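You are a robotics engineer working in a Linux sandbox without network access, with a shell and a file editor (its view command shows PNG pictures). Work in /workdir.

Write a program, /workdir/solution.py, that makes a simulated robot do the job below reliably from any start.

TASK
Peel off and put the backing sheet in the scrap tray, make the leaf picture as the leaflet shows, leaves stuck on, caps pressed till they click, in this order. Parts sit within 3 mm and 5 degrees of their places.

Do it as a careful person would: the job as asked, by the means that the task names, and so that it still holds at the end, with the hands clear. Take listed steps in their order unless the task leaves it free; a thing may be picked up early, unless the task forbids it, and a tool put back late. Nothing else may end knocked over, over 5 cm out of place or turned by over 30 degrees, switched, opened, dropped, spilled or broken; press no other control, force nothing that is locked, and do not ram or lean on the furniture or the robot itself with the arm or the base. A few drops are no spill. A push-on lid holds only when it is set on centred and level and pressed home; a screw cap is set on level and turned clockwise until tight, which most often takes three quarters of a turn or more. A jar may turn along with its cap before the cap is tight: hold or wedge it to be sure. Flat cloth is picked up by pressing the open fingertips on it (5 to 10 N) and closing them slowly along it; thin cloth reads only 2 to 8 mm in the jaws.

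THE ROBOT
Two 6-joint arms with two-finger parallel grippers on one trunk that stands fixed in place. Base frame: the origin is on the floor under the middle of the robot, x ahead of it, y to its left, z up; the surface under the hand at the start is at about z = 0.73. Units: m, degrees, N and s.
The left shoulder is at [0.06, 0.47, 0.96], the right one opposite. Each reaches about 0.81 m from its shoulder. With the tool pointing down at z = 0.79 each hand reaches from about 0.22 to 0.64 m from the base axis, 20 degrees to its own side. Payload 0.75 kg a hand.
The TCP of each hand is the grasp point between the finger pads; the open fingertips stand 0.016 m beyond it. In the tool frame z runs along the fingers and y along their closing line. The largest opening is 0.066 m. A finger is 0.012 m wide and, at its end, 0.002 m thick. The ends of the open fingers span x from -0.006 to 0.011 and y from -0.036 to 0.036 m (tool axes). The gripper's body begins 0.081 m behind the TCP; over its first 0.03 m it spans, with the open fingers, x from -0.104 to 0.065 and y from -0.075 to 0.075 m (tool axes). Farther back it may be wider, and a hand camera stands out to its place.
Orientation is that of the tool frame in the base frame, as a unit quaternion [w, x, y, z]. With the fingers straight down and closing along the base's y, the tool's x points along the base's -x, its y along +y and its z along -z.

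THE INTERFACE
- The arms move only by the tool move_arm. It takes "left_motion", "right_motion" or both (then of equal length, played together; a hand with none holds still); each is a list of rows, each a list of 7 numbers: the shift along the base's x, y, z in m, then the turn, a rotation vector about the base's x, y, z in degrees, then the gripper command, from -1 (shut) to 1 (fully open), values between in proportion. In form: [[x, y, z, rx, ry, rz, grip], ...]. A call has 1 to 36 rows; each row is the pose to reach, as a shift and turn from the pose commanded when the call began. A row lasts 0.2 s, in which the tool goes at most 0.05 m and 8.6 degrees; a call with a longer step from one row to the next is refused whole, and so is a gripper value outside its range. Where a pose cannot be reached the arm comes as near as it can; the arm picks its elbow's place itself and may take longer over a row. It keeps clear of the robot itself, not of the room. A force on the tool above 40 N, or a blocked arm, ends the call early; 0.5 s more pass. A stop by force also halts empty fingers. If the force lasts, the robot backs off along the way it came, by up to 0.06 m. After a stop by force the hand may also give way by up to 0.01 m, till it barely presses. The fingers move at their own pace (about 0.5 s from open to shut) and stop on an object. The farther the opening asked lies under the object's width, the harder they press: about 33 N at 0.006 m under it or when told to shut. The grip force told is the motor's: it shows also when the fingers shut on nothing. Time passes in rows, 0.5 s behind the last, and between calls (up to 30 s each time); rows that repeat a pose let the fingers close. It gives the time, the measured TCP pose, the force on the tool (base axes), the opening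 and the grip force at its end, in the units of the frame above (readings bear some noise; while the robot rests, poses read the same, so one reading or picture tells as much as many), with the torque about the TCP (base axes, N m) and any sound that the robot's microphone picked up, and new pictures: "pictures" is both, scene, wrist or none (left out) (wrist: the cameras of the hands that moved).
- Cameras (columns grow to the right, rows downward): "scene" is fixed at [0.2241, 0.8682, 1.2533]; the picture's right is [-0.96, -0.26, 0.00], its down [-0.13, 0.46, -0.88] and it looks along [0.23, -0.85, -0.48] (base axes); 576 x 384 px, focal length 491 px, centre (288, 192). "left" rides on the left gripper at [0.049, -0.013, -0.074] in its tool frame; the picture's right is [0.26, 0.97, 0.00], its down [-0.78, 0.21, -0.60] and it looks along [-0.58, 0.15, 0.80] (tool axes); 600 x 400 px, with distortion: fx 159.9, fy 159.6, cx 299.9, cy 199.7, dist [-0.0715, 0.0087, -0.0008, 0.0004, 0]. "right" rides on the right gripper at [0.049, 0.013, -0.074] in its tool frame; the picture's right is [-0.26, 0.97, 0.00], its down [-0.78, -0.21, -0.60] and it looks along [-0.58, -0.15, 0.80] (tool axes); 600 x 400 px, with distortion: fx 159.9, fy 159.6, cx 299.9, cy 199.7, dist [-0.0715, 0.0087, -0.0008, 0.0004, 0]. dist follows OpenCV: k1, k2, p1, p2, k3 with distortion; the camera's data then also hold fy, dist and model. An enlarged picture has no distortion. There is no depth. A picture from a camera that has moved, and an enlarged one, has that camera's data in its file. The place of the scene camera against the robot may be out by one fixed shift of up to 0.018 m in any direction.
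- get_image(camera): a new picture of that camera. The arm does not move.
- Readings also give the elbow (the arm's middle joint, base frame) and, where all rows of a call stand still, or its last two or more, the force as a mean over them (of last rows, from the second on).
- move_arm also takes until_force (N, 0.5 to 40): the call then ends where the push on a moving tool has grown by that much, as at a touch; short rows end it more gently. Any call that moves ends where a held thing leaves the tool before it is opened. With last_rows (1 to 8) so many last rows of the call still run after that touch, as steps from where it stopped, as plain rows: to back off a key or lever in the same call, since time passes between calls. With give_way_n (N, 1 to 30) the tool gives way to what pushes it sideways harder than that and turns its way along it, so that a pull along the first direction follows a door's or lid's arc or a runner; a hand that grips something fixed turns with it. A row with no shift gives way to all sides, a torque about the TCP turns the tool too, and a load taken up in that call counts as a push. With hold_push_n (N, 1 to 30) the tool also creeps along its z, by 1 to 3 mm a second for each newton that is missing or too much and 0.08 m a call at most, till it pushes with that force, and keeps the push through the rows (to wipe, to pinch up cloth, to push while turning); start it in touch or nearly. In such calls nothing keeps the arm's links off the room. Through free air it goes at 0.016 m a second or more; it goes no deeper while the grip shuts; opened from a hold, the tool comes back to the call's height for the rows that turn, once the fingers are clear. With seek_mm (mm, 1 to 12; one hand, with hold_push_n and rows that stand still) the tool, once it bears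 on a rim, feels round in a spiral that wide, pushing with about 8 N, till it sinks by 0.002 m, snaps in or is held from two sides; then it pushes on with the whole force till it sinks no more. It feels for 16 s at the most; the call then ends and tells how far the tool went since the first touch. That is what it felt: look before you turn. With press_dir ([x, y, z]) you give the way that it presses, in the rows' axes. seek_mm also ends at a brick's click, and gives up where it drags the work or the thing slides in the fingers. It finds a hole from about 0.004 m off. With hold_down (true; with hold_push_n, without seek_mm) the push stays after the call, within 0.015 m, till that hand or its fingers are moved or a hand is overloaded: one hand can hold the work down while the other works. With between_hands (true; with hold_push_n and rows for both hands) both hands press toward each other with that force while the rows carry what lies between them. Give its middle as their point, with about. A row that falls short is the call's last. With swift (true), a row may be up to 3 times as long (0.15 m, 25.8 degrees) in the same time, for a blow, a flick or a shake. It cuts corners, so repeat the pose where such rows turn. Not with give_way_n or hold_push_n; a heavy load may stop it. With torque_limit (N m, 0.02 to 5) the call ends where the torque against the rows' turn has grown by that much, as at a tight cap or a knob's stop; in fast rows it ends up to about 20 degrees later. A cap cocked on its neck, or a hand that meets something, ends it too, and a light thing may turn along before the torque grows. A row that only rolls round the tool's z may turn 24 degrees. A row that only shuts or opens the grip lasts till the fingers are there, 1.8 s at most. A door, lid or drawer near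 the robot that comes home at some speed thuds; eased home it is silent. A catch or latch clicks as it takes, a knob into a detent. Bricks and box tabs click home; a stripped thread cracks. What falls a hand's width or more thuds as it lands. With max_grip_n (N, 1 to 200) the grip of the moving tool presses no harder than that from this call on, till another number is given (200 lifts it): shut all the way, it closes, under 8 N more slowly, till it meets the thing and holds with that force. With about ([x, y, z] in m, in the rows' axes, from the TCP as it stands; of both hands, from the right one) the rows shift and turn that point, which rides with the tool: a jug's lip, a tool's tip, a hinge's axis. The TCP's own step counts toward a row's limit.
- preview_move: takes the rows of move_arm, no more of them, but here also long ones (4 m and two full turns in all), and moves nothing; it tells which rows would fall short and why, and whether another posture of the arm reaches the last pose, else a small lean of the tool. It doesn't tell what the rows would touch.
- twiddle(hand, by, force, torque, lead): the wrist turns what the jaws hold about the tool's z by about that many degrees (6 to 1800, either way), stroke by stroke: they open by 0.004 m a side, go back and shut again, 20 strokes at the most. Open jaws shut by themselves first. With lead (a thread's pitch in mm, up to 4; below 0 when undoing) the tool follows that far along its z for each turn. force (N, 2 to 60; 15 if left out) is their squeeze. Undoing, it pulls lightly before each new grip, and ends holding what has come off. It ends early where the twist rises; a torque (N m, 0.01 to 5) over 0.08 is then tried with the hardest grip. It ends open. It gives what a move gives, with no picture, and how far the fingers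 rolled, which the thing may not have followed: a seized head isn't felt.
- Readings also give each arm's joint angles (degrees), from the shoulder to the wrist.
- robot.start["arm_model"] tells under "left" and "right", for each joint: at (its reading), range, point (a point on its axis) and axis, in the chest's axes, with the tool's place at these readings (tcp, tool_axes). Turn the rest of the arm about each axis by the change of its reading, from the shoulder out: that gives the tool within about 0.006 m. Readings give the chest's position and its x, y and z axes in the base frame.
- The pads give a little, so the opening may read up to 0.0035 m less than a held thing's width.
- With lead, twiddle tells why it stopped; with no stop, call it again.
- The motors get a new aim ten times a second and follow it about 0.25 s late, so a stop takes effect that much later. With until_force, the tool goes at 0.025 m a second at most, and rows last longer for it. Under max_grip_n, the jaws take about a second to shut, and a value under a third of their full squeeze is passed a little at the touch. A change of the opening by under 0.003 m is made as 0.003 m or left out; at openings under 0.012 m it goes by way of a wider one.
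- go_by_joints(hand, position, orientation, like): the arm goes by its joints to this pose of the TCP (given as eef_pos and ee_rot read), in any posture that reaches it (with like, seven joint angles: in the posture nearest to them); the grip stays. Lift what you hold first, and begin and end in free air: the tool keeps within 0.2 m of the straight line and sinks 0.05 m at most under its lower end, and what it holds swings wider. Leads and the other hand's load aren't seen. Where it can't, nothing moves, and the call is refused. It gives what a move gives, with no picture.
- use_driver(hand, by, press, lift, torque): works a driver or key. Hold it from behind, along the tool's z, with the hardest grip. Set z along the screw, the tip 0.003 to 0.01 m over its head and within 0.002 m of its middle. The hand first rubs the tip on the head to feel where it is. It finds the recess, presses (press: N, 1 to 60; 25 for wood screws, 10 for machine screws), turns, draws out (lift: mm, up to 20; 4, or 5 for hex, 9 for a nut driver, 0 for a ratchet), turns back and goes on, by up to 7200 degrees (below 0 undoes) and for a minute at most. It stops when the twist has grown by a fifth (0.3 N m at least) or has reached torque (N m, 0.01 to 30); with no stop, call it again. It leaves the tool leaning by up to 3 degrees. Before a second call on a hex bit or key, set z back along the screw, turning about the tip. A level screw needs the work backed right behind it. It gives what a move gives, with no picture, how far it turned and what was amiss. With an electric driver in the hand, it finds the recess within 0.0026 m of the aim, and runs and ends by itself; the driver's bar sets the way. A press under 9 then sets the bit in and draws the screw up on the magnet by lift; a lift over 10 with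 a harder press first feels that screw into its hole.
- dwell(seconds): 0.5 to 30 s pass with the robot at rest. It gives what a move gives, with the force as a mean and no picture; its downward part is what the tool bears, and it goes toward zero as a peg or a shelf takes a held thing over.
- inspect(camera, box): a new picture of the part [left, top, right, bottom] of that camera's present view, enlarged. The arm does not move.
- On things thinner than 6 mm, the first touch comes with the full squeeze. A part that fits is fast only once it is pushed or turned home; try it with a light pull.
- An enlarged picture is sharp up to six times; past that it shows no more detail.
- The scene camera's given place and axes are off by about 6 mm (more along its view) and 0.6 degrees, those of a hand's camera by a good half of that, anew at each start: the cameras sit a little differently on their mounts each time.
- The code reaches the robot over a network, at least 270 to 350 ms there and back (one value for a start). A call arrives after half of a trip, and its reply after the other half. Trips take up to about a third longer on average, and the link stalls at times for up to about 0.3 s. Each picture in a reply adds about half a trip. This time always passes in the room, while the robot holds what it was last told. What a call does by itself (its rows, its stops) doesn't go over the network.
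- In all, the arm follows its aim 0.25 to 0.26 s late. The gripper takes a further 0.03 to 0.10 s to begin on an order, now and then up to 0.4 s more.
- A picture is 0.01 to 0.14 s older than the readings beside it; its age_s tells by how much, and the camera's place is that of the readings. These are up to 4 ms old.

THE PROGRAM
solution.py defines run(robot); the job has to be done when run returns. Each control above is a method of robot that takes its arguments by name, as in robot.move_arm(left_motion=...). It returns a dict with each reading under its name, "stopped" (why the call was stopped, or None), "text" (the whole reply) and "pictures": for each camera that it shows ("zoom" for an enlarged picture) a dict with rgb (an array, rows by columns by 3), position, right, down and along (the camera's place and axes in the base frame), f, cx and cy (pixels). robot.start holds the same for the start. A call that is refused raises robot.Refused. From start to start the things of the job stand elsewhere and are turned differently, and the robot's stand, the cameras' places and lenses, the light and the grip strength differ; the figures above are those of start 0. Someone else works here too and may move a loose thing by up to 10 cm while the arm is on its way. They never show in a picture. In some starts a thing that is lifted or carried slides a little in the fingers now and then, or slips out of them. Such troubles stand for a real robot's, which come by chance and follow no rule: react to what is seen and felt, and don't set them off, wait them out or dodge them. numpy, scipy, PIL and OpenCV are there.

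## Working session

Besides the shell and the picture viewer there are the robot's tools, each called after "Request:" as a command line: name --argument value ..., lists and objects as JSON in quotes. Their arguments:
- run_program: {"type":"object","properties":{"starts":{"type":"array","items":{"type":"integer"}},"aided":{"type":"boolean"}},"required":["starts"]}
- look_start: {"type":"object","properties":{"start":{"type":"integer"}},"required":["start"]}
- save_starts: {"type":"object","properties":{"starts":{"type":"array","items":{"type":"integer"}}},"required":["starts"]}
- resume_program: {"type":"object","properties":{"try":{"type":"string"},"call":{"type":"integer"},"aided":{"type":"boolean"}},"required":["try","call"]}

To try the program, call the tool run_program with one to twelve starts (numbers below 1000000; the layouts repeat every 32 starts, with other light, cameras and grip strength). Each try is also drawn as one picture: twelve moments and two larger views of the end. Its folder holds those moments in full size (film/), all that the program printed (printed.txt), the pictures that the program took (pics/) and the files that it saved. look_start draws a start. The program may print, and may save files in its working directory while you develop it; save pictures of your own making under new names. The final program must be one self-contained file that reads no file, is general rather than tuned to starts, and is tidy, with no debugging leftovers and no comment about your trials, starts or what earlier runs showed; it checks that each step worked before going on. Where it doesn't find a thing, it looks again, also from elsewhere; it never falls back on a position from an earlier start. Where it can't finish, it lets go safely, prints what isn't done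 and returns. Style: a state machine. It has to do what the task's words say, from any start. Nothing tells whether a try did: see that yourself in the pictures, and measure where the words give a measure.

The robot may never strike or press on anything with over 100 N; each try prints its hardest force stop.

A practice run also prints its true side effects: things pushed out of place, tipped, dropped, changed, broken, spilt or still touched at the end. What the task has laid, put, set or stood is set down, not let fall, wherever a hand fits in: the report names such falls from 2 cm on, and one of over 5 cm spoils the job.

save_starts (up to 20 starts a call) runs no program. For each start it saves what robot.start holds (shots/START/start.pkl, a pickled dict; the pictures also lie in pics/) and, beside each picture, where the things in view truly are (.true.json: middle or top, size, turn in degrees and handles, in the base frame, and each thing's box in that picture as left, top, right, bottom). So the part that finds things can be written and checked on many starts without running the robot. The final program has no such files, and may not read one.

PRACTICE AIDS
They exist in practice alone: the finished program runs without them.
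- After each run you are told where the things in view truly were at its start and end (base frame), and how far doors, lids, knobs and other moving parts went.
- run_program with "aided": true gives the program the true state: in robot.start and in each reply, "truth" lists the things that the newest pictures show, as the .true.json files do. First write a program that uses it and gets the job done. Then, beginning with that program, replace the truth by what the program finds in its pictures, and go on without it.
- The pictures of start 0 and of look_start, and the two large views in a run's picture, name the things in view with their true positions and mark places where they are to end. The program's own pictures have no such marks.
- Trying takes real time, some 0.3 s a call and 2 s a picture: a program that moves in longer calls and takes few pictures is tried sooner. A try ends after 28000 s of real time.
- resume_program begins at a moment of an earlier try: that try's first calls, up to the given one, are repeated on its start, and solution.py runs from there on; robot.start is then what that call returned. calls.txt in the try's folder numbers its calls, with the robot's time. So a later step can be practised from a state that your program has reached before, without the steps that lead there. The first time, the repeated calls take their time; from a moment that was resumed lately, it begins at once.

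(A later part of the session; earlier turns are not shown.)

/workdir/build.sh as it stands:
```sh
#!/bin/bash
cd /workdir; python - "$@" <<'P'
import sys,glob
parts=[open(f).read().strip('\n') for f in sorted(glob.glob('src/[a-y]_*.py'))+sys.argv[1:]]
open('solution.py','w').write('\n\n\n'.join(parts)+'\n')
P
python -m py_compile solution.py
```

```bash
cd /workdir; grep -v "look " runs/066_start253/out.txt | cut -c1-190 | head -60; ./build.sh; awk 'length>120' solution.py; diff old/solution_final_062.py solution.py
```

```text
resumed 913.5 914.0
PRESS_CAP c670 tNone 
  REACH_FOR c670 tNone cap right cost 0.56 tilt -30>-30 head 0>0 to [-162. -198.    5.] y-0 l0
    find cap 0.72/48 [-244. -149.   -4.] y-0 l0 0.6s
    CLASH 2.7 leeway 0.004
   REPLY 682 936.5 ['stopped in row 1 (right hand): the force on the tool passed its limit at 40 N (the readings are from after the stop); the commanded pose is now the measured one']
      FAILED settle in reach_for () {'across': 0.0012, 'height': 0.001, 'angle': 0.026179938779914945} 
        start [-0.9 -0.8 -7.9 -0.3  0.1  0.3] joints [ 47.3  35.8 109.3  26.2  59.4  29.8]
!! Setback: the right arm was stopped: stopped in row 1 (right hand): the force on the tool passed its limit at 40 N (the readings are from after the stop); the commanded pose is now the mea
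  BACK_OFF c682 t936.5 
PRESS_CAP c683 t938.8 
  REACH_FOR c683 t938.8 cap right cost 0.52 tilt -30>-30 head 0>0 to [-162. -198.    5.] y-0 l0
    find cap 0.70/48 [-245. -150.   -4.] y-0 l0 0.6s
    CLASH 2.7 leeway 0.004
   REPLY 693 953.0 ['stopped in row 1 (right hand): the force on the tool passed its limit at 40 N (the readings are from after the stop); the commanded pose is now the measured one']
      FAILED settle in reach_for () {'across': 0.0012, 'height': 0.001, 'angle': 0.026179938779914945} 
        start [ 0.1  0.3 -6.2 -0.  -0.2 -0. ] joints [ 47.4  35.9 109.3  26.   59.6  29.7]
        nudge miss [ 0.   0.1 -6.1 -0.1 -0.2  0. ] want [  2.  14.   0.   0. -12.   0.] got [-0.  0.  0.  1. -1. -1.] sag [  1.   6.   0.   3. -13.  -3.] F [-1.8, -8.1, 29.9]
        nudge miss [-0.1  0.1 -6.1 -0.1 -0.2  0. ] want [  2.  14.   0.   0. -11.   0.] got [-0.  0. -0. -0.  0. -0.] sag [  2.   9.   0.   3. -16.  -3.] F [-1.4, -9.1, 36.1]
!! Setback: the right arm was stopped: stopped in row 1 (right hand): the force on the tool passed its limit at 40 N (the readings are from after the stop); the commanded pose is now the mea
  BACK_OFF c693 t953.0 
PRESS_CAP c694 t955.3 
  REACH_FOR c694 t955.3 cap right cost 0.73 tilt -30>-30 head 0>0 to [-162. -198.    5.] y-0 l0
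    find cap 0.72/48 [-245. -150.   -4.] y-0 l0 0.5s
    CLASH 5.6 leeway 0.004
      FAILED settle in reach_for () {'across': 0.0012, 'height': 0.001, 'angle': 0.026179938779914945} 
        start [ 0.4 -0.9 -5.3 -0.3 -0.   0.2] joints [ 47.4  35.8 109.5  26.2  59.2  29.6]
        nudge miss [ 0.3 -1.1 -5.2 -0.4 -0.1  0.3] want [ 0. 14.  0.  0. -8. -2.] got [-1.  0. -0.  2.  0. -1.] sag [ 1.  5. -0. -1. -6. -3.] F [0.7, -3.7, 24.9]
        nudge miss [ 0.3 -1.1 -5.2 -0.5 -0.1  0.5] want [ 0. 13.  0. -2. -8. -2.] got [-0. -0.  1.  1. -1. -0.] sag [ 1.  8. -1. -2. -8. -4.] F [-5.5, -9.0, 28.6]
        nudge miss [ 0.3 -1.1 -5.2 -0.5 -0.1  0.5] want [ 0. 13.  0. -2. -8. -2.] got [0. 0. 0. 0. 0. 0.] sag [  1.  10.  -1.  -3. -11.  -4.] F [-2.5, -4.5, 32.1]
!! Setback: the right hand doesn't get where it should
  BACK_OFF c704 t969.2 
PRESS_CAP c705 t971.4 
  REACH_FOR c705 t971.4 cap right cost 0.85 tilt -30>-30 head 0>0 to [-162. -198.    5.] y-0 l0
    find cap 0.76/48 [-245. -150.   -4.] y-0 l0 0.6s
    CLASH 2.7 leeway 0.004
      FAILED settle in reach_for () {'across': 0.0012, 'height': 0.001, 'angle': 0.026179938779914945} 
        start [ 1.3  0.8 -4.3  0.  -0.4 -0. ] joints [ 47.4  36.  109.3  25.9  59.9  29.9]
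        nudge miss [ 1.1  0.7 -4.1 -0.3 -0.4 -0.4] want [  1.  11.   0.   0. -11.   0.] got [-0.  0.  0.  1. -1. -6.] sag [ 1.  3. -2. -2. -5.  4.] F [-4.3, -6.9, 19.7]
        nudge miss [ 1.1  0.6 -4.  -0.3 -0.4 -0.4] want [  1.  11.   0.   0. -10.   2.] got [ 0.  0. -0.  0. -0.  0.] sag [ 1.  5. -2. -2. -8.  5.] F [-5.1, -9.9, 26.2]
        nudge miss [ 1.   0.6 -4.  -0.3 -0.4 -0.4] want [ 0. 11.  0.  0. -9.  2.] got [-0.  0. -0. -0.  0. -0.] sag [  1.   6.  -2.  -2. -11.   6.] F [-5.8, -10.1, 26.7]
!! Setback: the right hand doesn't get where it should
  BACK_OFF c715 t985.3 
SURVEY c716 t987.6 
    find scrap tray 0.90/100 [  -1. -243.   19.] y0 l0 0.2s
    find cap 0.75/50 [-243. -151.   -4.] y-0 l0 2.8s
PEEL c726 t997.8 
LAY_LEAF c726 t997.8 
LAY_FRAME c726 t997.8 
PRESS_CAP c726 t997.8 
  REACH_FOR c726 t997.8 cap right cost 0.92 tilt -30>-30 head 0>0 to [-162. -198.    5.] y-0 l0
    find cap 0.76/48 [-244. -151.   -4.] y-0 l0 0.6s
    CLASH 5.6 leeway 0.004
    picked gap 0.0141 [-1.7 -0.   1.8  0.  -0.4 -0. ]
    find cap 0.78/48 [-161. -198.    5.] y-0 l0 1.1s
  REACH_FOR c773 t1058.0 cap right cost 0.05 tilt 6>6 head 50>50 to [  46. -125.   20.] y50 l0
    find cap 0.83/53 [-161. -197.    5.] y-0 l0 0.7s
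    CLASH 0.0 leeway 0.004
    picked gap 0.0141 [ 0.9  0.  -0.3 -0.   0.2 -0.5]
    sink 11 [ 0.1  0.1 11.1 -0.8  0.7 -0.3] [ 0.3  0.   1.2 -0.6  0.8 -0.4]
570,572c570,572
<     It is taken at one of its holds, tool poses in its own frame, with the fingers open by gap; slack is
<     how far it may shift in them, droop how far it may sink in them unseen, and play how far it may shift
<     on its base."""
---
>     It is taken at one of its holds, tool poses in its own frame, or up to leeway higher, with the fingers
>     open by gap; slack is how far it may shift in them, droop how far it may sink in them unseen, and play
>     how far it may shift on its base."""
574c574
<     name, thick, wall, droop, symmetry, least_match = "", 0.0, 0.0, 0.0, np.pi / 2, 0.42
---
>     name, thick, wall, droop, leeway, symmetry, least_match = "", 0.0, 0.0, 0.0, 0.0, np.pi / 2, 0.42
858a859,862
>     @property
>     def leeway(self):
>         return 0.004 * (self.pose.lean < 15 * DEG)
> 
1270,1272c1274,1284
<         failures = sum((length(tools.p - tool.p) < 0.03) & (np.abs(tilt_of(tools) - tilt_of(tool)) < 15 * DEG)
<                        for tool in self.failed_reaches)
<         return np.maximum(np.clip(1 - room / 0.005, 0, 2), 0.85 * (1 - 0.6 ** failures))
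---
>         return np.maximum(np.clip(1 - room / 0.005, 0, 2), 0.85 * (1 - 0.6 ** self.failures(tools)))
> 
>     def failures(self, tools):
>         """How many reaches to much the same place, with much the same tilt, have failed."""
>         return sum((length(tools.p - tool.p) < 0.03) & (np.abs(tilt_of(tools) - tilt_of(tool)) < 15 * DEG)
>                    for tool in self.failed_reaches)
> 
>     def clash(self, tool, part):
>         """How far the open fingers would have to rise to be well clear of what lies beside the part."""
>         points = tool(gripper_points(part.gap))
>         return max(np.max(self.floor(points, 0.005, part) - points[:, 2]), 0)
1705c1717
<         """Brings the open fingers round the part."""
---
>         """Brings the open fingers round the part; they stay higher where they may bear on something beside it."""
1711c1723
<         self.handled = part
---
>         self.handled, failures = part, scene.failures(way.start @ way.tool)
1720a1733
>         lift = min(scene.clash(part.nearest_to(way.start) @ way.tool, part) + 0.0015 * failures, part.leeway)
1722c1735
<             tool = (part.nearest_to(way.start) @ way.tool).raised(height)
---
>             tool = (part.nearest_to(way.start) @ way.tool).raised(lift + height)
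1729c1742
<         hand.settle(part.nearest_to(way.start) @ way.tool, across=0.0015, height=0.001, angle=2 * DEG)
---
>         hand.settle((part.nearest_to(way.start) @ way.tool).raised(lift), across=0.0015, height=0.001, angle=2 * DEG)
```

Request:
run_program --starts '[260,261,262,263,264,265,266,267,268,269,270,271]' --aided false

```text
start 260: the program ran to its end; ended at 1217 s after 853 calls; force stops 0; side effects: none; picture: runs/067_start260/film.png
truly, at the start (base frame, m): backing sheet middle [0.51, 0.072, 0.761], turned -90.0 degrees; scrap tray top [0.51, -0.173, 0.743], turned -90.0 degrees; inked leaf middle [0.34, 0.117, 0.75], turned -102.0 degrees; inked leaf middle [0.34, 0.207, 0.75], turned -75.0 degrees; inked leaf middle [0.34, -0.063, 0.75], turned -82.0 degrees; inked leaf middle [0.34, 0.027, 0.75], turned -110.0 degrees; window frame middle [0.51, 0.322, 0.743], turned -88.0 degrees; corner cap middle [0.368, 0.451, 0.736], turned 170.0 degrees; corner cap middle [0.261, 0.036, 0.736], turned -138.0 degrees; corner cap middle [0.29, -0.169, 0.745], turned -153.0 degrees; corner cap middle [0.263, -0.034, 0.737], turned 96.0 degrees; picture work board middle [0.45, 0.072, 0.738], turned -90.0 degrees; scrap tray middle [0.51, -0.173, 0.749], turned -90.0 degrees; foil panel middle [0.51, 0.072, 0.751], turned -90.0 degrees; leaf pane middle [0.446, 0.558, 0.739], turned 0.0 degrees
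truly, at the end (base frame, m): backing sheet middle [0.508, -0.175, 0.758], turned -90.0 degrees; scrap tray top [0.51, -0.173, 0.743], turned -90.0 degrees; inked leaf middle [0.551, 0.112, 0.749], turned -65.0 degrees; inked leaf middle [0.551, 0.031, 0.749], turned -116.0 degrees; inked leaf middle [0.469, 0.114, 0.749], turned -50.0 degrees; inked leaf middle [0.468, 0.031, 0.749], turned -125.0 degrees; window frame middle [0.509, 0.071, 0.75], turned -90.0 degrees; corner cap middle [0.593, 0.155, 0.76], turned -5.0 degrees; corner cap middle [0.427, 0.155, 0.76], turned -139.0 degrees; corner cap middle [0.592, -0.011, 0.76], turned -45.0 degrees; corner cap middle [0.426, -0.011, 0.76], turned -40.0 degrees; leaf pane middle [0.446, 0.558, 0.739], turned 0.0 degrees; leaf pane middle [0.444, 0.642, 0.739], turned -94.0 degrees; leaf pane middle [0.552, 0.546, 0.739], turned 144.0 degrees; leaf pane middle [0.545, 0.624, 0.739], turned 38.0 degrees; scrap tray middle [0.51, -0.173, 0.749], turned -90.0 degrees
Setback: the left arm was stopped: stopped in row 4 (left hand): the held thing left the tool; the commanded pose is now the measured one
Setback: the left arm was stopped: stopped in row 4 (left hand): the held thing left the tool; the commanded pose is now the measured one
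Setback: the cap isn't where it was
The leaf picture is finished.

start 261: the program ran to its end; ended at 1135 s after 829 calls; force stops 0; side effects: none; picture: runs/067_start261/film.png
truly, at the start (base frame, m): backing sheet middle [0.51, 0.022, 0.761], turned -90.0 degrees; scrap tray top [0.51, -0.223, 0.743], turned -90.0 degrees; inked leaf middle [0.34, 0.067, 0.75], turned -102.0 degrees; inked leaf middle [0.34, 0.157, 0.75], turned -75.0 degrees; inked leaf middle [0.34, -0.113, 0.75], turned -82.0 degrees; inked leaf middle [0.34, -0.023, 0.75], turned -110.0 degrees; window frame middle [0.51, 0.272, 0.743], turned -88.0 degrees; corner cap middle [0.315, 0.363, 0.745], turned -166.0 degrees; corner cap middle [0.279, 0.134, 0.745], turned 58.0 degrees; corner cap middle [0.289, -0.213, 0.745], turned 159.0 degrees; corner cap middle [0.286, -0.334, 0.745], turned 2.0 degrees; picture work board middle [0.45, 0.022, 0.738], turned -90.0 degrees; foil panel middle [0.51, 0.022, 0.751], turned -90.0 degrees; scrap tray middle [0.51, -0.223, 0.749], turned -90.0 degrees; leaf pane middle [0.446, 0.508, 0.739], turned 0.0 degrees; leaf pane middle [0.552, 0.496, 0.739], turned 144.0 degrees
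truly, at the end (base frame, m): backing sheet middle [0.51, -0.225, 0.758], turned -89.0 degrees; scrap tray top [0.51, -0.223, 0.743], turned -90.0 degrees; inked leaf middle [0.551, 0.063, 0.749], turned -65.0 degrees; inked leaf middle [0.55, -0.018, 0.749], turned -115.0 degrees; inked leaf middle [0.469, 0.063, 0.749], turned -51.0 degrees; inked leaf middle [0.468, -0.018, 0.749], turned -125.0 degrees; window frame middle [0.51, 0.023, 0.75], turned -90.0 degrees; corner cap middle [0.593, 0.105, 0.76], turned 113.0 degrees; corner cap middle [0.427, 0.106, 0.76], turned 58.0 degrees; corner cap middle [0.426, -0.06, 0.76], turned 166.0 degrees; corner cap middle [0.592, -0.061, 0.76], turned 90.0 degrees; leaf pane middle [0.545, 0.574, 0.739], turned 38.0 degrees; scrap tray middle [0.51, -0.223, 0.749], turned -90.0 degrees
The leaf picture is finished.

start 262: the program ran to its end; ended at 1041 s after 748 calls; force stops 0; side effects: none; picture: runs/067_start262/film.png
truly, at the start (base frame, m): backing sheet middle [0.51, 0.022, 0.761], turned -90.0 degrees; scrap tray top [0.51, -0.223, 0.743], turned -90.0 degrees; inked leaf middle [0.34, 0.067, 0.75], turned -102.0 degrees; inked leaf middle [0.34, 0.157, 0.75], turned -75.0 degrees; inked leaf middle [0.34, -0.113, 0.75], turned -82.0 degrees; inked leaf middle [0.34, -0.023, 0.75], turned -110.0 degrees; window frame middle [0.51, 0.272, 0.743], turned -88.0 degrees; corner cap middle [0.334, 0.213, 0.745], turned -77.0 degrees; corner cap middle [0.261, 0.114, 0.737], turned 83.0 degrees; corner cap middle [0.262, -0.044, 0.736], turned 180.0 degrees; corner cap middle [0.287, -0.221, 0.745], turned 76.0 degrees; picture work board middle [0.45, 0.022, 0.738], turned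 -90.0 degrees; foil panel middle [0.51, 0.022, 0.751], turned -90.0 degrees; scrap tray middle [0.51, -0.223, 0.749], turned -90.0 degrees; leaf pane middle [0.446, 0.508, 0.739], turned 0.0 degrees; leaf pane middle [0.551, 0.497, 0.739], turned 144.0 degrees
truly, at the end (base frame, m): backing sheet middle [0.507, -0.225, 0.758], turned -91.0 degrees; scrap tray top [0.51, -0.223, 0.743], turned -90.0 degrees; inked leaf middle [0.552, 0.063, 0.749], turned -65.0 degrees; inked leaf middle [0.552, -0.017, 0.749], turned -115.0 degrees; inked leaf middle [0.469, 0.064, 0.749], turned -51.0 degrees; inked leaf middle [0.469, -0.017, 0.749], turned -126.0 degrees; window frame middle [0.511, 0.023, 0.75], turned -90.0 degrees; corner cap middle [0.429, 0.107, 0.76], turned -73.0 degrees; corner cap middle [0.595, 0.106, 0.76], turned 57.0 degrees; corner cap middle [0.594, -0.06, 0.76], turned 82.0 degrees; corner cap middle [0.428, -0.059, 0.76], turned 38.0 degrees; leaf pane middle [0.446, 0.508, 0.739], turned 0.0 degrees; leaf pane middle [0.443, 0.592, 0.739], turned -94.0 degrees; leaf pane middle [0.551, 0.497, 0.739], turned 144.0 degrees; leaf pane middle [0.545, 0.574, 0.739], turned 38.0 degrees; scrap tray middle [0.51, -0.223, 0.749], turned -90.0 degrees
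The leaf picture is finished.

start 263: the program ran to its end; ended at 895 s after 677 calls; force stops 0; side effects: none; picture: runs/067_start263/film.png
truly, at the start (base frame, m): backing sheet middle [0.51, 0.022, 0.761], turned -90.0 degrees; scrap tray top [0.51, -0.223, 0.743], turned -90.0 degrees; inked leaf middle [0.34, 0.067, 0.75], turned -102.0 degrees; inked leaf middle [0.34, 0.157, 0.75], turned -75.0 degrees; inked leaf middle [0.34, -0.113, 0.75], turned -82.0 degrees; inked leaf middle [0.34, -0.023, 0.75], turned -110.0 degrees; window frame middle [0.51, 0.272, 0.743], turned -88.0 degrees; corner cap middle [0.315, 0.395, 0.736], turned -39.0 degrees; corner cap middle [0.334, 0.357, 0.745], turned -173.0 degrees; corner cap middle [0.304, -0.311, 0.745], turned -128.0 degrees; corner cap middle [0.305, -0.232, 0.745], turned 47.0 degrees; picture work board middle [0.45, 0.022, 0.738], turned -90.0 degrees; foil panel middle [0.51, 0.022, 0.751], turned -90.0 degrees; scrap tray middle [0.51, -0.223, 0.749], turned -90.0 degrees
truly, at the end (base frame, m): backing sheet middle [0.508, -0.227, 0.758], turned -90.0 degrees; scrap tray top [0.51, -0.223, 0.743], turned -90.0 degrees; inked leaf middle [0.551, 0.061, 0.749], turned -65.0 degrees; inked leaf middle [0.55, -0.021, 0.749], turned -116.0 degrees; inked leaf middle [0.468, 0.062, 0.749], turned -51.0 degrees; inked leaf middle [0.469, -0.019, 0.749], turned -126.0 degrees; window frame middle [0.509, 0.021, 0.75], turned -90.0 degrees; corner cap middle [0.593, 0.104, 0.76], turned -158.0 degrees; corner cap middle [0.427, 0.104, 0.76], turned 175.0 degrees; corner cap middle [0.593, -0.062, 0.76], turned -48.0 degrees; corner cap middle [0.427, -0.062, 0.76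], turned 47.0 degrees; leaf pane middle [0.446, 0.508, 0.739], turned 0.0 degrees; leaf pane middle [0.444, 0.592, 0.739], turned -94.0 degrees; leaf pane middle [0.552, 0.496, 0.739], turned 144.0 degrees; leaf pane middle [0.545, 0.574, 0.739], turned 38.0 degrees; scrap tray middle [0.51, -0.223, 0.749], turned -90.0 degrees
The leaf picture is finished.

start 264: the program ran to its end; ended at 1381 s after 1027 calls; force stops 0; side effects: none; picture: runs/067_start264/film.png
truly, at the start (base frame, m): backing sheet middle [0.56, -0.028, 0.761], turned -90.0 degrees; scrap tray top [0.56, -0.273, 0.743], turned -90.0 degrees; inked leaf middle [0.39, 0.017, 0.75], turned -102.0 degrees; inked leaf middle [0.39, 0.107, 0.75], turned -75.0 degrees; inked leaf middle [0.39, -0.163, 0.75], turned -82.0 degrees; inked leaf middle [0.39, -0.073, 0.75], turned -110.0 degrees; window frame middle [0.56, 0.222, 0.743], turned -88.0 degrees; corner cap middle [0.381, 0.303, 0.745], turned -126.0 degrees; corner cap middle [0.437, 0.324, 0.745], turned -47.0 degrees; corner cap middle [0.406, -0.378, 0.745], turned 117.0 degrees; corner cap middle [0.33, 0.006, 0.745], turned -22.0 degrees; picture work board middle [0.5, -0.028, 0.738], turned -90.0 degrees; foil panel middle [0.56, -0.028, 0.751], turned -90.0 degrees; scrap tray middle [0.56, -0.273, 0.749], turned -90.0 degrees
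truly, at the end (base frame, m): backing sheet middle [0.558, -0.274, 0.758], turned -91.0 degrees; scrap tray top [0.56, -0.273, 0.743], turned -90.0 degrees; inked leaf middle [0.601, 0.013, 0.749], turned -65.0 degrees; inked leaf middle [0.602, -0.068, 0.749], turned -115.0 degrees; inked leaf middle [0.52, 0.014, 0.749], turned -50.0 degrees; inked leaf middle [0.519, -0.068, 0.749], turned -125.0 degrees; window frame middle [0.56, -0.027, 0.75], turned -90.0 degrees; corner cap middle [0.477, 0.056, 0.76], turned -150.0 degrees; corner cap middle [0.643, -0.111, 0.76], turned -120.0 degrees; corner cap middle [0.477, -0.11, 0.76], turned 154.0 degrees; corner cap middle [0.643, 0.055, 0.76], turned -64.0 degrees; scrap tray middle [0.56, -0.273, 0.749], turned -90.0 degrees
Setback: the left hand doesn't get where it should
The leaf picture is finished.

start 265: the program ran to its end; ended at 1310 s after 984 calls; force stops 0; side effects: none; picture: runs/067_start265/film.png
truly, at the start (base frame, m): backing sheet middle [0.56, -0.028, 0.761], turned -90.0 degrees; scrap tray top [0.56, -0.273, 0.743], turned -90.0 degrees; inked leaf middle [0.39, 0.017, 0.75], turned -102.0 degrees; inked leaf middle [0.39, 0.107, 0.75], turned -75.0 degrees; inked leaf middle [0.39, -0.163, 0.75], turned -82.0 degrees; inked leaf middle [0.39, -0.073, 0.75], turned -110.0 degrees; window frame middle [0.56, 0.222, 0.743], turned -88.0 degrees; corner cap middle [0.358, 0.221, 0.745], turned -122.0 degrees; corner cap middle [0.311, 0.138, 0.736], turned 102.0 degrees; corner cap middle [0.385, -0.369, 0.745], turned 124.0 degrees; corner cap middle [0.342, -0.308, 0.745], turned 18.0 degrees; picture work board middle [0.5, -0.028, 0.738], turned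 -90.0 degrees; foil panel middle [0.56, -0.028, 0.751], turned -90.0 degrees; scrap tray middle [0.56, -0.273, 0.749], turned -90.0 degrees
truly, at the end (base frame, m): backing sheet middle [0.558, -0.276, 0.758], turned -90.0 degrees; scrap tray top [0.56, -0.273, 0.743], turned -90.0 degrees; inked leaf middle [0.6, 0.012, 0.749], turned -65.0 degrees; inked leaf middle [0.599, -0.07, 0.749], turned -115.0 degrees; inked leaf middle [0.518, 0.013, 0.749], turned -51.0 degrees; inked leaf middle [0.516, -0.069, 0.749], turned -125.0 degrees; window frame middle [0.559, -0.029, 0.75], turned -90.0 degrees; corner cap middle [0.642, 0.054, 0.76], turned 174.0 degrees; corner cap middle [0.476, 0.055, 0.76], turned 63.0 degrees; corner cap middle [0.641, -0.112, 0.76], turned -120.0 degrees; corner cap middle [0.475, -0.111, 0.76], turned -13.0 degrees; leaf pane middle [0.496, 0.458, 0.739], turned 0.0 degrees; leaf pane middle [0.493, 0.542, 0.739], turned -94.0 degrees; leaf pane middle [0.601, 0.447, 0.739], turned 144.0 degrees; scrap tray middle [0.56, -0.273, 0.749], turned -90.0 degrees; leaf pane middle [0.595, 0.525, 0.739], turned 38.0 degrees
Setback: the green leaf lies off its place
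Setback: the right arm was stopped: stopped in row 3 (right hand): the held thing left the tool; the commanded pose is now the measured one
Setback: the purple leaf lies off its place
Setback: the right hand doesn't get where it should
The leaf picture is finished.

start 266: the program ran to its end; ended at 1870 s after 1266 calls; force stops 0; side effects: none; picture: runs/067_start266/film.png
truly, at the start (base frame, m): backing sheet middle [0.61, 0.072, 0.761], turned -90.0 degrees; scrap tray top [0.61, -0.173, 0.743], turned -90.0 degrees; inked leaf middle [0.44, 0.117, 0.75], turned -102.0 degrees; inked leaf middle [0.44, 0.207, 0.75], turned -75.0 degrees; inked leaf middle [0.44, -0.063, 0.75], turned -82.0 degrees; inked leaf middle [0.44, 0.027, 0.75], turned -110.0 degrees; window frame middle [0.62, 0.332, 0.743], turned -177.0 degrees; corner cap middle [0.452, 0.389, 0.745], turned 22.0 degrees; corner cap middle [0.36, 0.102, 0.736], turned -4.0 degrees; corner cap middle [0.391, -0.247, 0.745], turned -68.0 degrees; corner cap middle [0.45, -0.157, 0.745], turned -111.0 degrees; picture work board middle [0.55, 0.072, 0.738], turned -90.0 degrees; scrap tray middle [0.61, -0.173, 0.749], turned -90.0 degrees; foil panel middle [0.61, 0.072, 0.751], turned -90.0 degrees
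truly, at the end (base frame, m): backing sheet middle [0.607, -0.174, 0.758], turned -91.0 degrees; scrap tray top [0.61, -0.173, 0.743], turned -90.0 degrees; inked leaf middle [0.652, 0.112, 0.749], turned -65.0 degrees; inked leaf middle [0.65, 0.031, 0.749], turned -115.0 degrees; inked leaf middle [0.57, 0.111, 0.749], turned -50.0 degrees; inked leaf middle [0.569, 0.03, 0.749], turned -126.0 degrees; window frame middle [0.611, 0.071, 0.75], turned -180.0 degrees; corner cap middle [0.694, -0.012, 0.76], turned -58.0 degrees; corner cap middle [0.528, 0.154, 0.76], turned -14.0 degrees; corner cap middle [0.528, -0.012, 0.76], turned -40.0 degrees; corner cap middle [0.694, 0.154, 0.76], turned -85.0 degrees; leaf pane middle [0.546, 0.559, 0.739], turned 0.0 degrees; leaf pane middle [0.543, 0.642, 0.739], turned -94.0 degrees
Setback: the left arm was stopped: stopped in row 5 (left hand): the held thing left the tool; the commanded pose is now the measured one
Setback: the green leaf is nowhere to be seen
Setback: the green leaf has shifted in the fingers
Setback: the green leaf has shifted in the fingers
Setback: the green leaf lies off its place
Setback: the cap isn't where it was
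Setback: the panel doesn't show where it was
The leaf picture is finished.

start 267: the program ran to its end; ended at 948 s after 711 calls; force stops 0; side effects: none; picture: runs/067_start267/film.png
truly, at the start (base frame, m): backing sheet middle [0.46, 0.122, 0.761], turned -90.0 degrees; scrap tray top [0.46, -0.123, 0.743], turned -90.0 degrees; inked leaf middle [0.29, 0.167, 0.75], turned -102.0 degrees; inked leaf middle [0.29, 0.257, 0.75], turned -75.0 degrees; inked leaf middle [0.29, -0.013, 0.75], turned -82.0 degrees; inked leaf middle [0.29, 0.077, 0.75], turned -110.0 degrees; window frame middle [0.46, 0.372, 0.743], turned -88.0 degrees; corner cap middle [0.299, 0.362, 0.745], turned -139.0 degrees; corner cap middle [0.284, 0.322, 0.745], turned 150.0 degrees; corner cap middle [0.226, 0.123, 0.745], turned -169.0 degrees; corner cap middle [0.267, -0.125, 0.745], turned 145.0 degrees; picture work board middle [0.4, 0.122, 0.738], turned -90.0 degrees; scrap tray middle [0.46, -0.123, 0.749], turned -90.0 degrees; foil panel middle [0.46, 0.122, 0.751], turned -90.0 degrees; leaf pane middle [0.396, 0.608, 0.739], turned 0.0 degrees; leaf pane middle [0.502, 0.596, 0.739], turned 144.0 degrees
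truly, at the end (base frame, m): backing sheet middle [0.46, -0.125, 0.758], turned -90.0 degrees; scrap tray top [0.46, -0.123, 0.743], turned -90.0 degrees; inked leaf middle [0.501, 0.162, 0.749], turned -65.0 degrees; inked leaf middle [0.5, 0.08, 0.749], turned -116.0 degrees; inked leaf middle [0.418, 0.162, 0.749], turned -50.0 degrees; inked leaf middle [0.419, 0.079, 0.749], turned -125.0 degrees; window frame middle [0.46, 0.121, 0.75], turned -90.0 degrees; corner cap middle [0.543, 0.037, 0.76], turned -139.0 degrees; corner cap middle [0.377, 0.204, 0.76], turned 140.0 degrees; corner cap middle [0.543, 0.203, 0.76], turned -109.0 degrees; corner cap middle [0.377, 0.038, 0.76], turned 147.0 degrees; leaf pane middle [0.396, 0.608, 0.739], turned 0.0 degrees; leaf pane middle [0.502, 0.596, 0.739], turned 144.0 degrees; leaf pane middle [0.394, 0.692, 0.739], turned -94.0 degrees; leaf pane middle [0.495, 0.674, 0.739], turned 38.0 degrees; picture work board middle [0.4, 0.122, 0.738], turned -90.0 degrees
Setback: the left hand doesn't get where it should
The leaf picture is finished.

start 268: the program ran to its end; ended at 995 s after 723 calls; force stops 0; side effects: none; picture: runs/067_start268/film.png
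truly, at the start (base frame, m): backing sheet middle [0.46, 0.072, 0.761], turned -90.0 degrees; scrap tray top [0.46, -0.173, 0.743], turned -90.0 degrees; inked leaf middle [0.29, 0.117, 0.75], turned -102.0 degrees; inked leaf middle [0.29, 0.207, 0.75], turned -75.0 degrees; inked leaf middle [0.29, -0.063, 0.75], turned -82.0 degrees; inked leaf middle [0.29, 0.027, 0.75], turned -110.0 degrees; window frame middle [0.46, 0.322, 0.743], turned -88.0 degrees; corner cap middle [0.21, 0.247, 0.736], turned 37.0 degrees; corner cap middle [0.294, 0.398, 0.745], turned -142.0 degrees; corner cap middle [0.216, -0.24, 0.739], turned -33.0 degrees; corner cap middle [0.27, -0.2, 0.745], turned 33.0 degrees; picture work board middle [0.4, 0.072, 0.738], turned -90.0 degrees; foil panel middle [0.46, 0.072, 0.751], turned -90.0 degrees; scrap tray middle [0.46, -0.173, 0.749], turned -90.0 degrees; leaf pane middle [0.396, 0.558, 0.739], turned 0.0 degrees; leaf picture leaflet middle [0.723, -0.012, 0.863], turned -88.0 degrees
truly, at the end (base frame, m): backing sheet middle [0.459, -0.175, 0.758], turned -90.0 degrees; scrap tray top [0.46, -0.173, 0.743], turned -90.0 degrees; inked leaf middle [0.501, 0.113, 0.749], turned -66.0 degrees; inked leaf middle [0.499, 0.032, 0.749], turned -116.0 degrees; inked leaf middle [0.419, 0.113, 0.749], turned -50.0 degrees; inked leaf middle [0.418, 0.031, 0.749], turned -125.0 degrees; window frame middle [0.46, 0.072, 0.75], turned -90.0 degrees; corner cap middle [0.543, 0.155, 0.76], turned 87.0 degrees; corner cap middle [0.377, 0.155, 0.76], turned -171.0 degrees; corner cap middle [0.542, -0.011, 0.76], turned 14.0 degrees; corner cap middle [0.376, -0.011, 0.76], turned 14.0 degrees; leaf pane middle [0.396, 0.558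, 0.739], turned 0.0 degrees; leaf pane middle [0.502, 0.546, 0.739], turned 144.0 degrees; leaf pane middle [0.495, 0.624, 0.739], turned 38.0 degrees; scrap tray middle [0.46, -0.173, 0.749], turned -90.0 degrees; leaf pane middle [0.621, 0.562, 0.74], turned 86.0 degrees
Setback: the orange leaf has shifted in the fingers
Setback: the left arm was stopped: stopped in row 6 (left hand): the held thing left the tool; the commanded pose is now the measured one
The leaf picture is finished.

start 269: the program ran to its end; ended at 1209 s after 945 calls; force stops 0; side effects: none; picture: runs/067_start269/film.png
truly, at the start (base frame, m): backing sheet middle [0.56, -0.028, 0.761], turned -90.0 degrees; scrap tray top [0.56, -0.273, 0.743], turned -90.0 degrees; inked leaf middle [0.39, 0.017, 0.75], turned -102.0 degrees; inked leaf middle [0.39, 0.107, 0.75], turned -75.0 degrees; inked leaf middle [0.39, -0.163, 0.75], turned -82.0 degrees; inked leaf middle [0.39, -0.073, 0.75], turned -110.0 degrees; window frame middle [0.56, 0.222, 0.743], turned -88.0 degrees; corner cap middle [0.315, 0.179, 0.736], turned -173.0 degrees; corner cap middle [0.388, 0.278, 0.745], turned 101.0 degrees; corner cap middle [0.431, -0.362, 0.745], turned -77.0 degrees; corner cap middle [0.335, -0.308, 0.745], turned 135.0 degrees; scrap tray middle [0.56, -0.273, 0.749], turned -90.0 degrees; picture work board middle [0.5, -0.028, 0.738], turned -90.0 degrees; foil panel middle [0.56, -0.028, 0.751], turned -90.0 degrees
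truly, at the end (base frame, m): backing sheet middle [0.56, -0.276, 0.758], turned -90.0 degrees; scrap tray top [0.56, -0.273, 0.743], turned -90.0 degrees; inked leaf middle [0.599, 0.012, 0.749], turned -65.0 degrees; inked leaf middle [0.599, -0.069, 0.749], turned -115.0 degrees; inked leaf middle [0.517, 0.013, 0.749], turned -50.0 degrees; inked leaf middle [0.518, -0.068, 0.749], turned -125.0 degrees; window frame middle [0.559, -0.029, 0.75], turned -90.0 degrees; corner cap middle [0.476, 0.055, 0.76], turned 148.0 degrees; corner cap middle [0.642, 0.054, 0.76], turned -9.0 degrees; corner cap middle [0.641, -0.112, 0.76], turned 12.0 degrees; corner cap middle [0.475, -0.111, 0.76], turned 105.0 degrees; leaf pane middle [0.602, 0.446, 0.739], turned 144.0 degrees; scrap tray middle [0.56, -0.273, 0.749], turned -90.0 degrees
The leaf picture is finished.

start 270: the program ran to its end; ended at 986 s after 695 calls; force stops 0; side effects: none; picture: runs/067_start270/film.png
truly, at the start (base frame, m): backing sheet middle [0.51, 0.072, 0.761], turned -90.0 degrees; scrap tray top [0.51, -0.173, 0.743], turned -90.0 degrees; inked leaf middle [0.34, 0.117, 0.75], turned -102.0 degrees; inked leaf middle [0.34, 0.207, 0.75], turned -75.0 degrees; inked leaf middle [0.34, -0.063, 0.75], turned -82.0 degrees; inked leaf middle [0.34, 0.027, 0.75], turned -110.0 degrees; window frame middle [0.51, 0.322, 0.743], turned -88.0 degrees; corner cap middle [0.291, 0.43, 0.745], turned 54.0 degrees; corner cap middle [0.263, -0.003, 0.736], turned -175.0 degrees; corner cap middle [0.303, -0.193, 0.745], turned 167.0 degrees; corner cap middle [0.325, -0.231, 0.745], turned -2.0 degrees; scrap tray middle [0.51, -0.173, 0.749], turned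 -90.0 degrees; picture work board middle [0.45, 0.072, 0.738], turned -90.0 degrees; foil panel middle [0.51, 0.072, 0.751], turned -90.0 degrees; leaf picture leaflet middle [0.747, 0.041, 0.863], turned -91.0 degrees
truly, at the end (base frame, m): backing sheet middle [0.509, -0.175, 0.758], turned -90.0 degrees; scrap tray top [0.51, -0.173, 0.743], turned -90.0 degrees; inked leaf middle [0.552, 0.114, 0.749], turned -65.0 degrees; inked leaf middle [0.551, 0.032, 0.749], turned -115.0 degrees; inked leaf middle [0.469, 0.114, 0.749], turned -51.0 degrees; inked leaf middle [0.469, 0.033, 0.749], turned -125.0 degrees; window frame middle [0.511, 0.073, 0.75], turned -90.0 degrees; corner cap middle [0.427, 0.156, 0.76], turned 26.0 degrees; corner cap middle [0.593, 0.156, 0.76], turned -82.0 degrees; corner cap middle [0.427, -0.01, 0.76], turned -151.0 degrees; corner cap middle [0.593, -0.01, 0.76], turned 80.0 degrees; leaf pane middle [0.446, 0.558, 0.739], turned 0.0 degrees; leaf pane middle [0.552, 0.546, 0.739], turned 144.0 degrees; leaf pane middle [0.545, 0.624, 0.739], turned 38.0 degrees; scrap tray middle [0.51, -0.173, 0.749], turned -90.0 degrees
Setback: the frame isn't where it was
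The leaf picture is finished.

start 271: the program ran to its end; ended at 1207 s after 884 calls; force stops 0; side effects: none; picture: runs/067_start271/film.png
truly, at the start (base frame, m): backing sheet middle [0.61, 0.122, 0.761], turned -90.0 degrees; scrap tray top [0.61, -0.123, 0.743], turned -90.0 degrees; inked leaf middle [0.44, 0.167, 0.75], turned -102.0 degrees; inked leaf middle [0.44, 0.257, 0.75], turned -75.0 degrees; inked leaf middle [0.44, -0.013, 0.75], turned -82.0 degrees; inked leaf middle [0.44, 0.077, 0.75], turned -110.0 degrees; window frame middle [0.61, 0.372, 0.743], turned -88.0 degrees; corner cap middle [0.363, 0.181, 0.736], turned -44.0 degrees; corner cap middle [0.366, 0.145, 0.736], turned -150.0 degrees; corner cap middle [0.377, -0.023, 0.745], turned 126.0 degrees; corner cap middle [0.456, -0.182, 0.745], turned 11.0 degrees; picture work board middle [0.55, 0.122, 0.738], turned -90.0 degrees; foil panel middle [0.61, 0.122, 0.751], turned -90.0 degrees; scrap tray middle [0.61, -0.123, 0.749], turned -90.0 degrees
truly, at the end (base frame, m): backing sheet middle [0.608, -0.124, 0.758], turned -90.0 degrees; scrap tray top [0.61, -0.123, 0.743], turned -90.0 degrees; inked leaf middle [0.65, 0.164, 0.749], turned -65.0 degrees; inked leaf middle [0.649, 0.082, 0.749], turned -115.0 degrees; inked leaf middle [0.567, 0.163, 0.749], turned -50.0 degrees; inked leaf middle [0.568, 0.082, 0.749], turned -125.0 degrees; window frame middle [0.608, 0.123, 0.75], turned -90.0 degrees; corner cap middle [0.526, 0.04, 0.76], turned -76.0 degrees; corner cap middle [0.692, 0.04, 0.76], turned -173.0 degrees; corner cap middle [0.692, 0.206, 0.76], turned 134.0 degrees; corner cap middle [0.526, 0.206, 0.76], turned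 113.0 degrees; leaf pane middle [0.546, 0.609, 0.739], turned 0.0 degrees; leaf pane middle [0.543, 0.692, 0.739], turned -94.0 degrees; leaf pane middle [0.651, 0.597, 0.739], turned 144.0 degrees; leaf pane middle [0.644, 0.675, 0.739], turned 38.0 degrees
Setback: the left hand doesn't get where it should
Setback: the left hand doesn't get where it should
The leaf picture is finished.
```

```bash
cd /workdir; cat > /tmp/truth_067.txt <<'E'
260 510 72|551 112 551 31 469 114 468 31|593 155 427 155 592 -11 426 -11
261 510 22|551 63 550 -18 469 63 468 -18|593 105 427 106 426 -60 592 -61
262 510 22|552 63 552 -17 469 64 469 -17|429 107 595 106 594 -60 428 -59
263 510 22|551 61 550 -21 468 62 469 -19|593 104 427 104 593 -62 427 -62
264 560 -28|601 13 602 -68 520 14 519 -68|477 56 643 -111 477 -110 643 55
265 560 -28|600 12 599 -70 518 13 516 -69|642 54 476 55 641 -112 475 -111
266 610 72|652 112 650 31 570 111 569 30|694 -12 528 154 528 -12 694 154
267 460 122|501 162 500 80 418 162 419 79|543 37 377 204 543 203 377 38
268 460 72|501 113 499 32 419 113 418 31|543 155 377 155 542 -11 376 -11
269 560 -28|599 12 599 -69 517 13 518 -68|476 55 642 54 641 -112 475 -111
270 510 72|552 114 551 32 469 114 469 33|427 156 593 156 427 -10 593 -10
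271 610 122|650 164 649 82 567 163 568 82|526 40 692 40 692 206 526 206
E
python /tmp/cmp.py 067; cmp solution.py runs/067_start266/solution.py && echo same; grep -nE "open\(|pickle|truth|runs/|start [0-9]|TODO|debug" solution.py; python -m pyflakes solution.py 2>&1 | head
```

```text
260 ( 0.4,-0.9) ( 0.6, 0.1) ( 0.4, 0.9) (-0.4,-0.1) max 1.0 abs 1.0
261 ( 0.3,-0.3) (-0.3, 0.7) ( 0.3,-0.7) (-0.3, 0.3) max 0.8 abs 1.4
262 (-0.7,-1.3) (-0.3, 0.7) (-1.7,-0.8) (-1.3, 0.2) max 1.9 abs 2.2
263 (-0.0,-1.0) (-1.0,-1.0) (-1.0,-0.0) ( 0.0, 1.0) max 1.4 abs 2.2
264 (-0.1,-0.4) ( 1.1, 0.6) ( 0.9, 0.4) ( 0.1, 0.4) max 1.3 abs 1.4
265 ( 0.3,-0.3) (-0.3,-0.3) ( 0.3, 0.3) (-1.3, 0.2) max 1.3 abs 3.0
266 ( 0.0,-0.0) (-2.0, 1.0) ( 0.0,-1.0) (-1.0, 0.0) max 2.2 abs 2.2
267 (-0.1, 0.6) (-0.9, 0.6) (-1.1, 0.4) ( 0.1,-0.6) max 1.2 abs 2.0
268 ( 0.4, 0.1) (-1.4, 1.1) ( 0.4,-0.1) (-0.4,-0.1) max 1.8 abs 2.2
269 (-0.7,-0.3) (-0.3, 0.7) (-0.7, 0.2) ( 0.7, 1.3) max 1.5 abs 2.2
270 ( 1.0, 0.0) ( 0.0, 0.0) ( 0.0, 0.0) ( 0.0, 1.0) max 1.0 abs 2.0
271 ( 0.0, 0.0) (-1.0, 0.0) (-1.0,-1.0) ( 0.0, 0.0) max 1.4 abs 2.2
same
python3.13: No module named pyflakes
```

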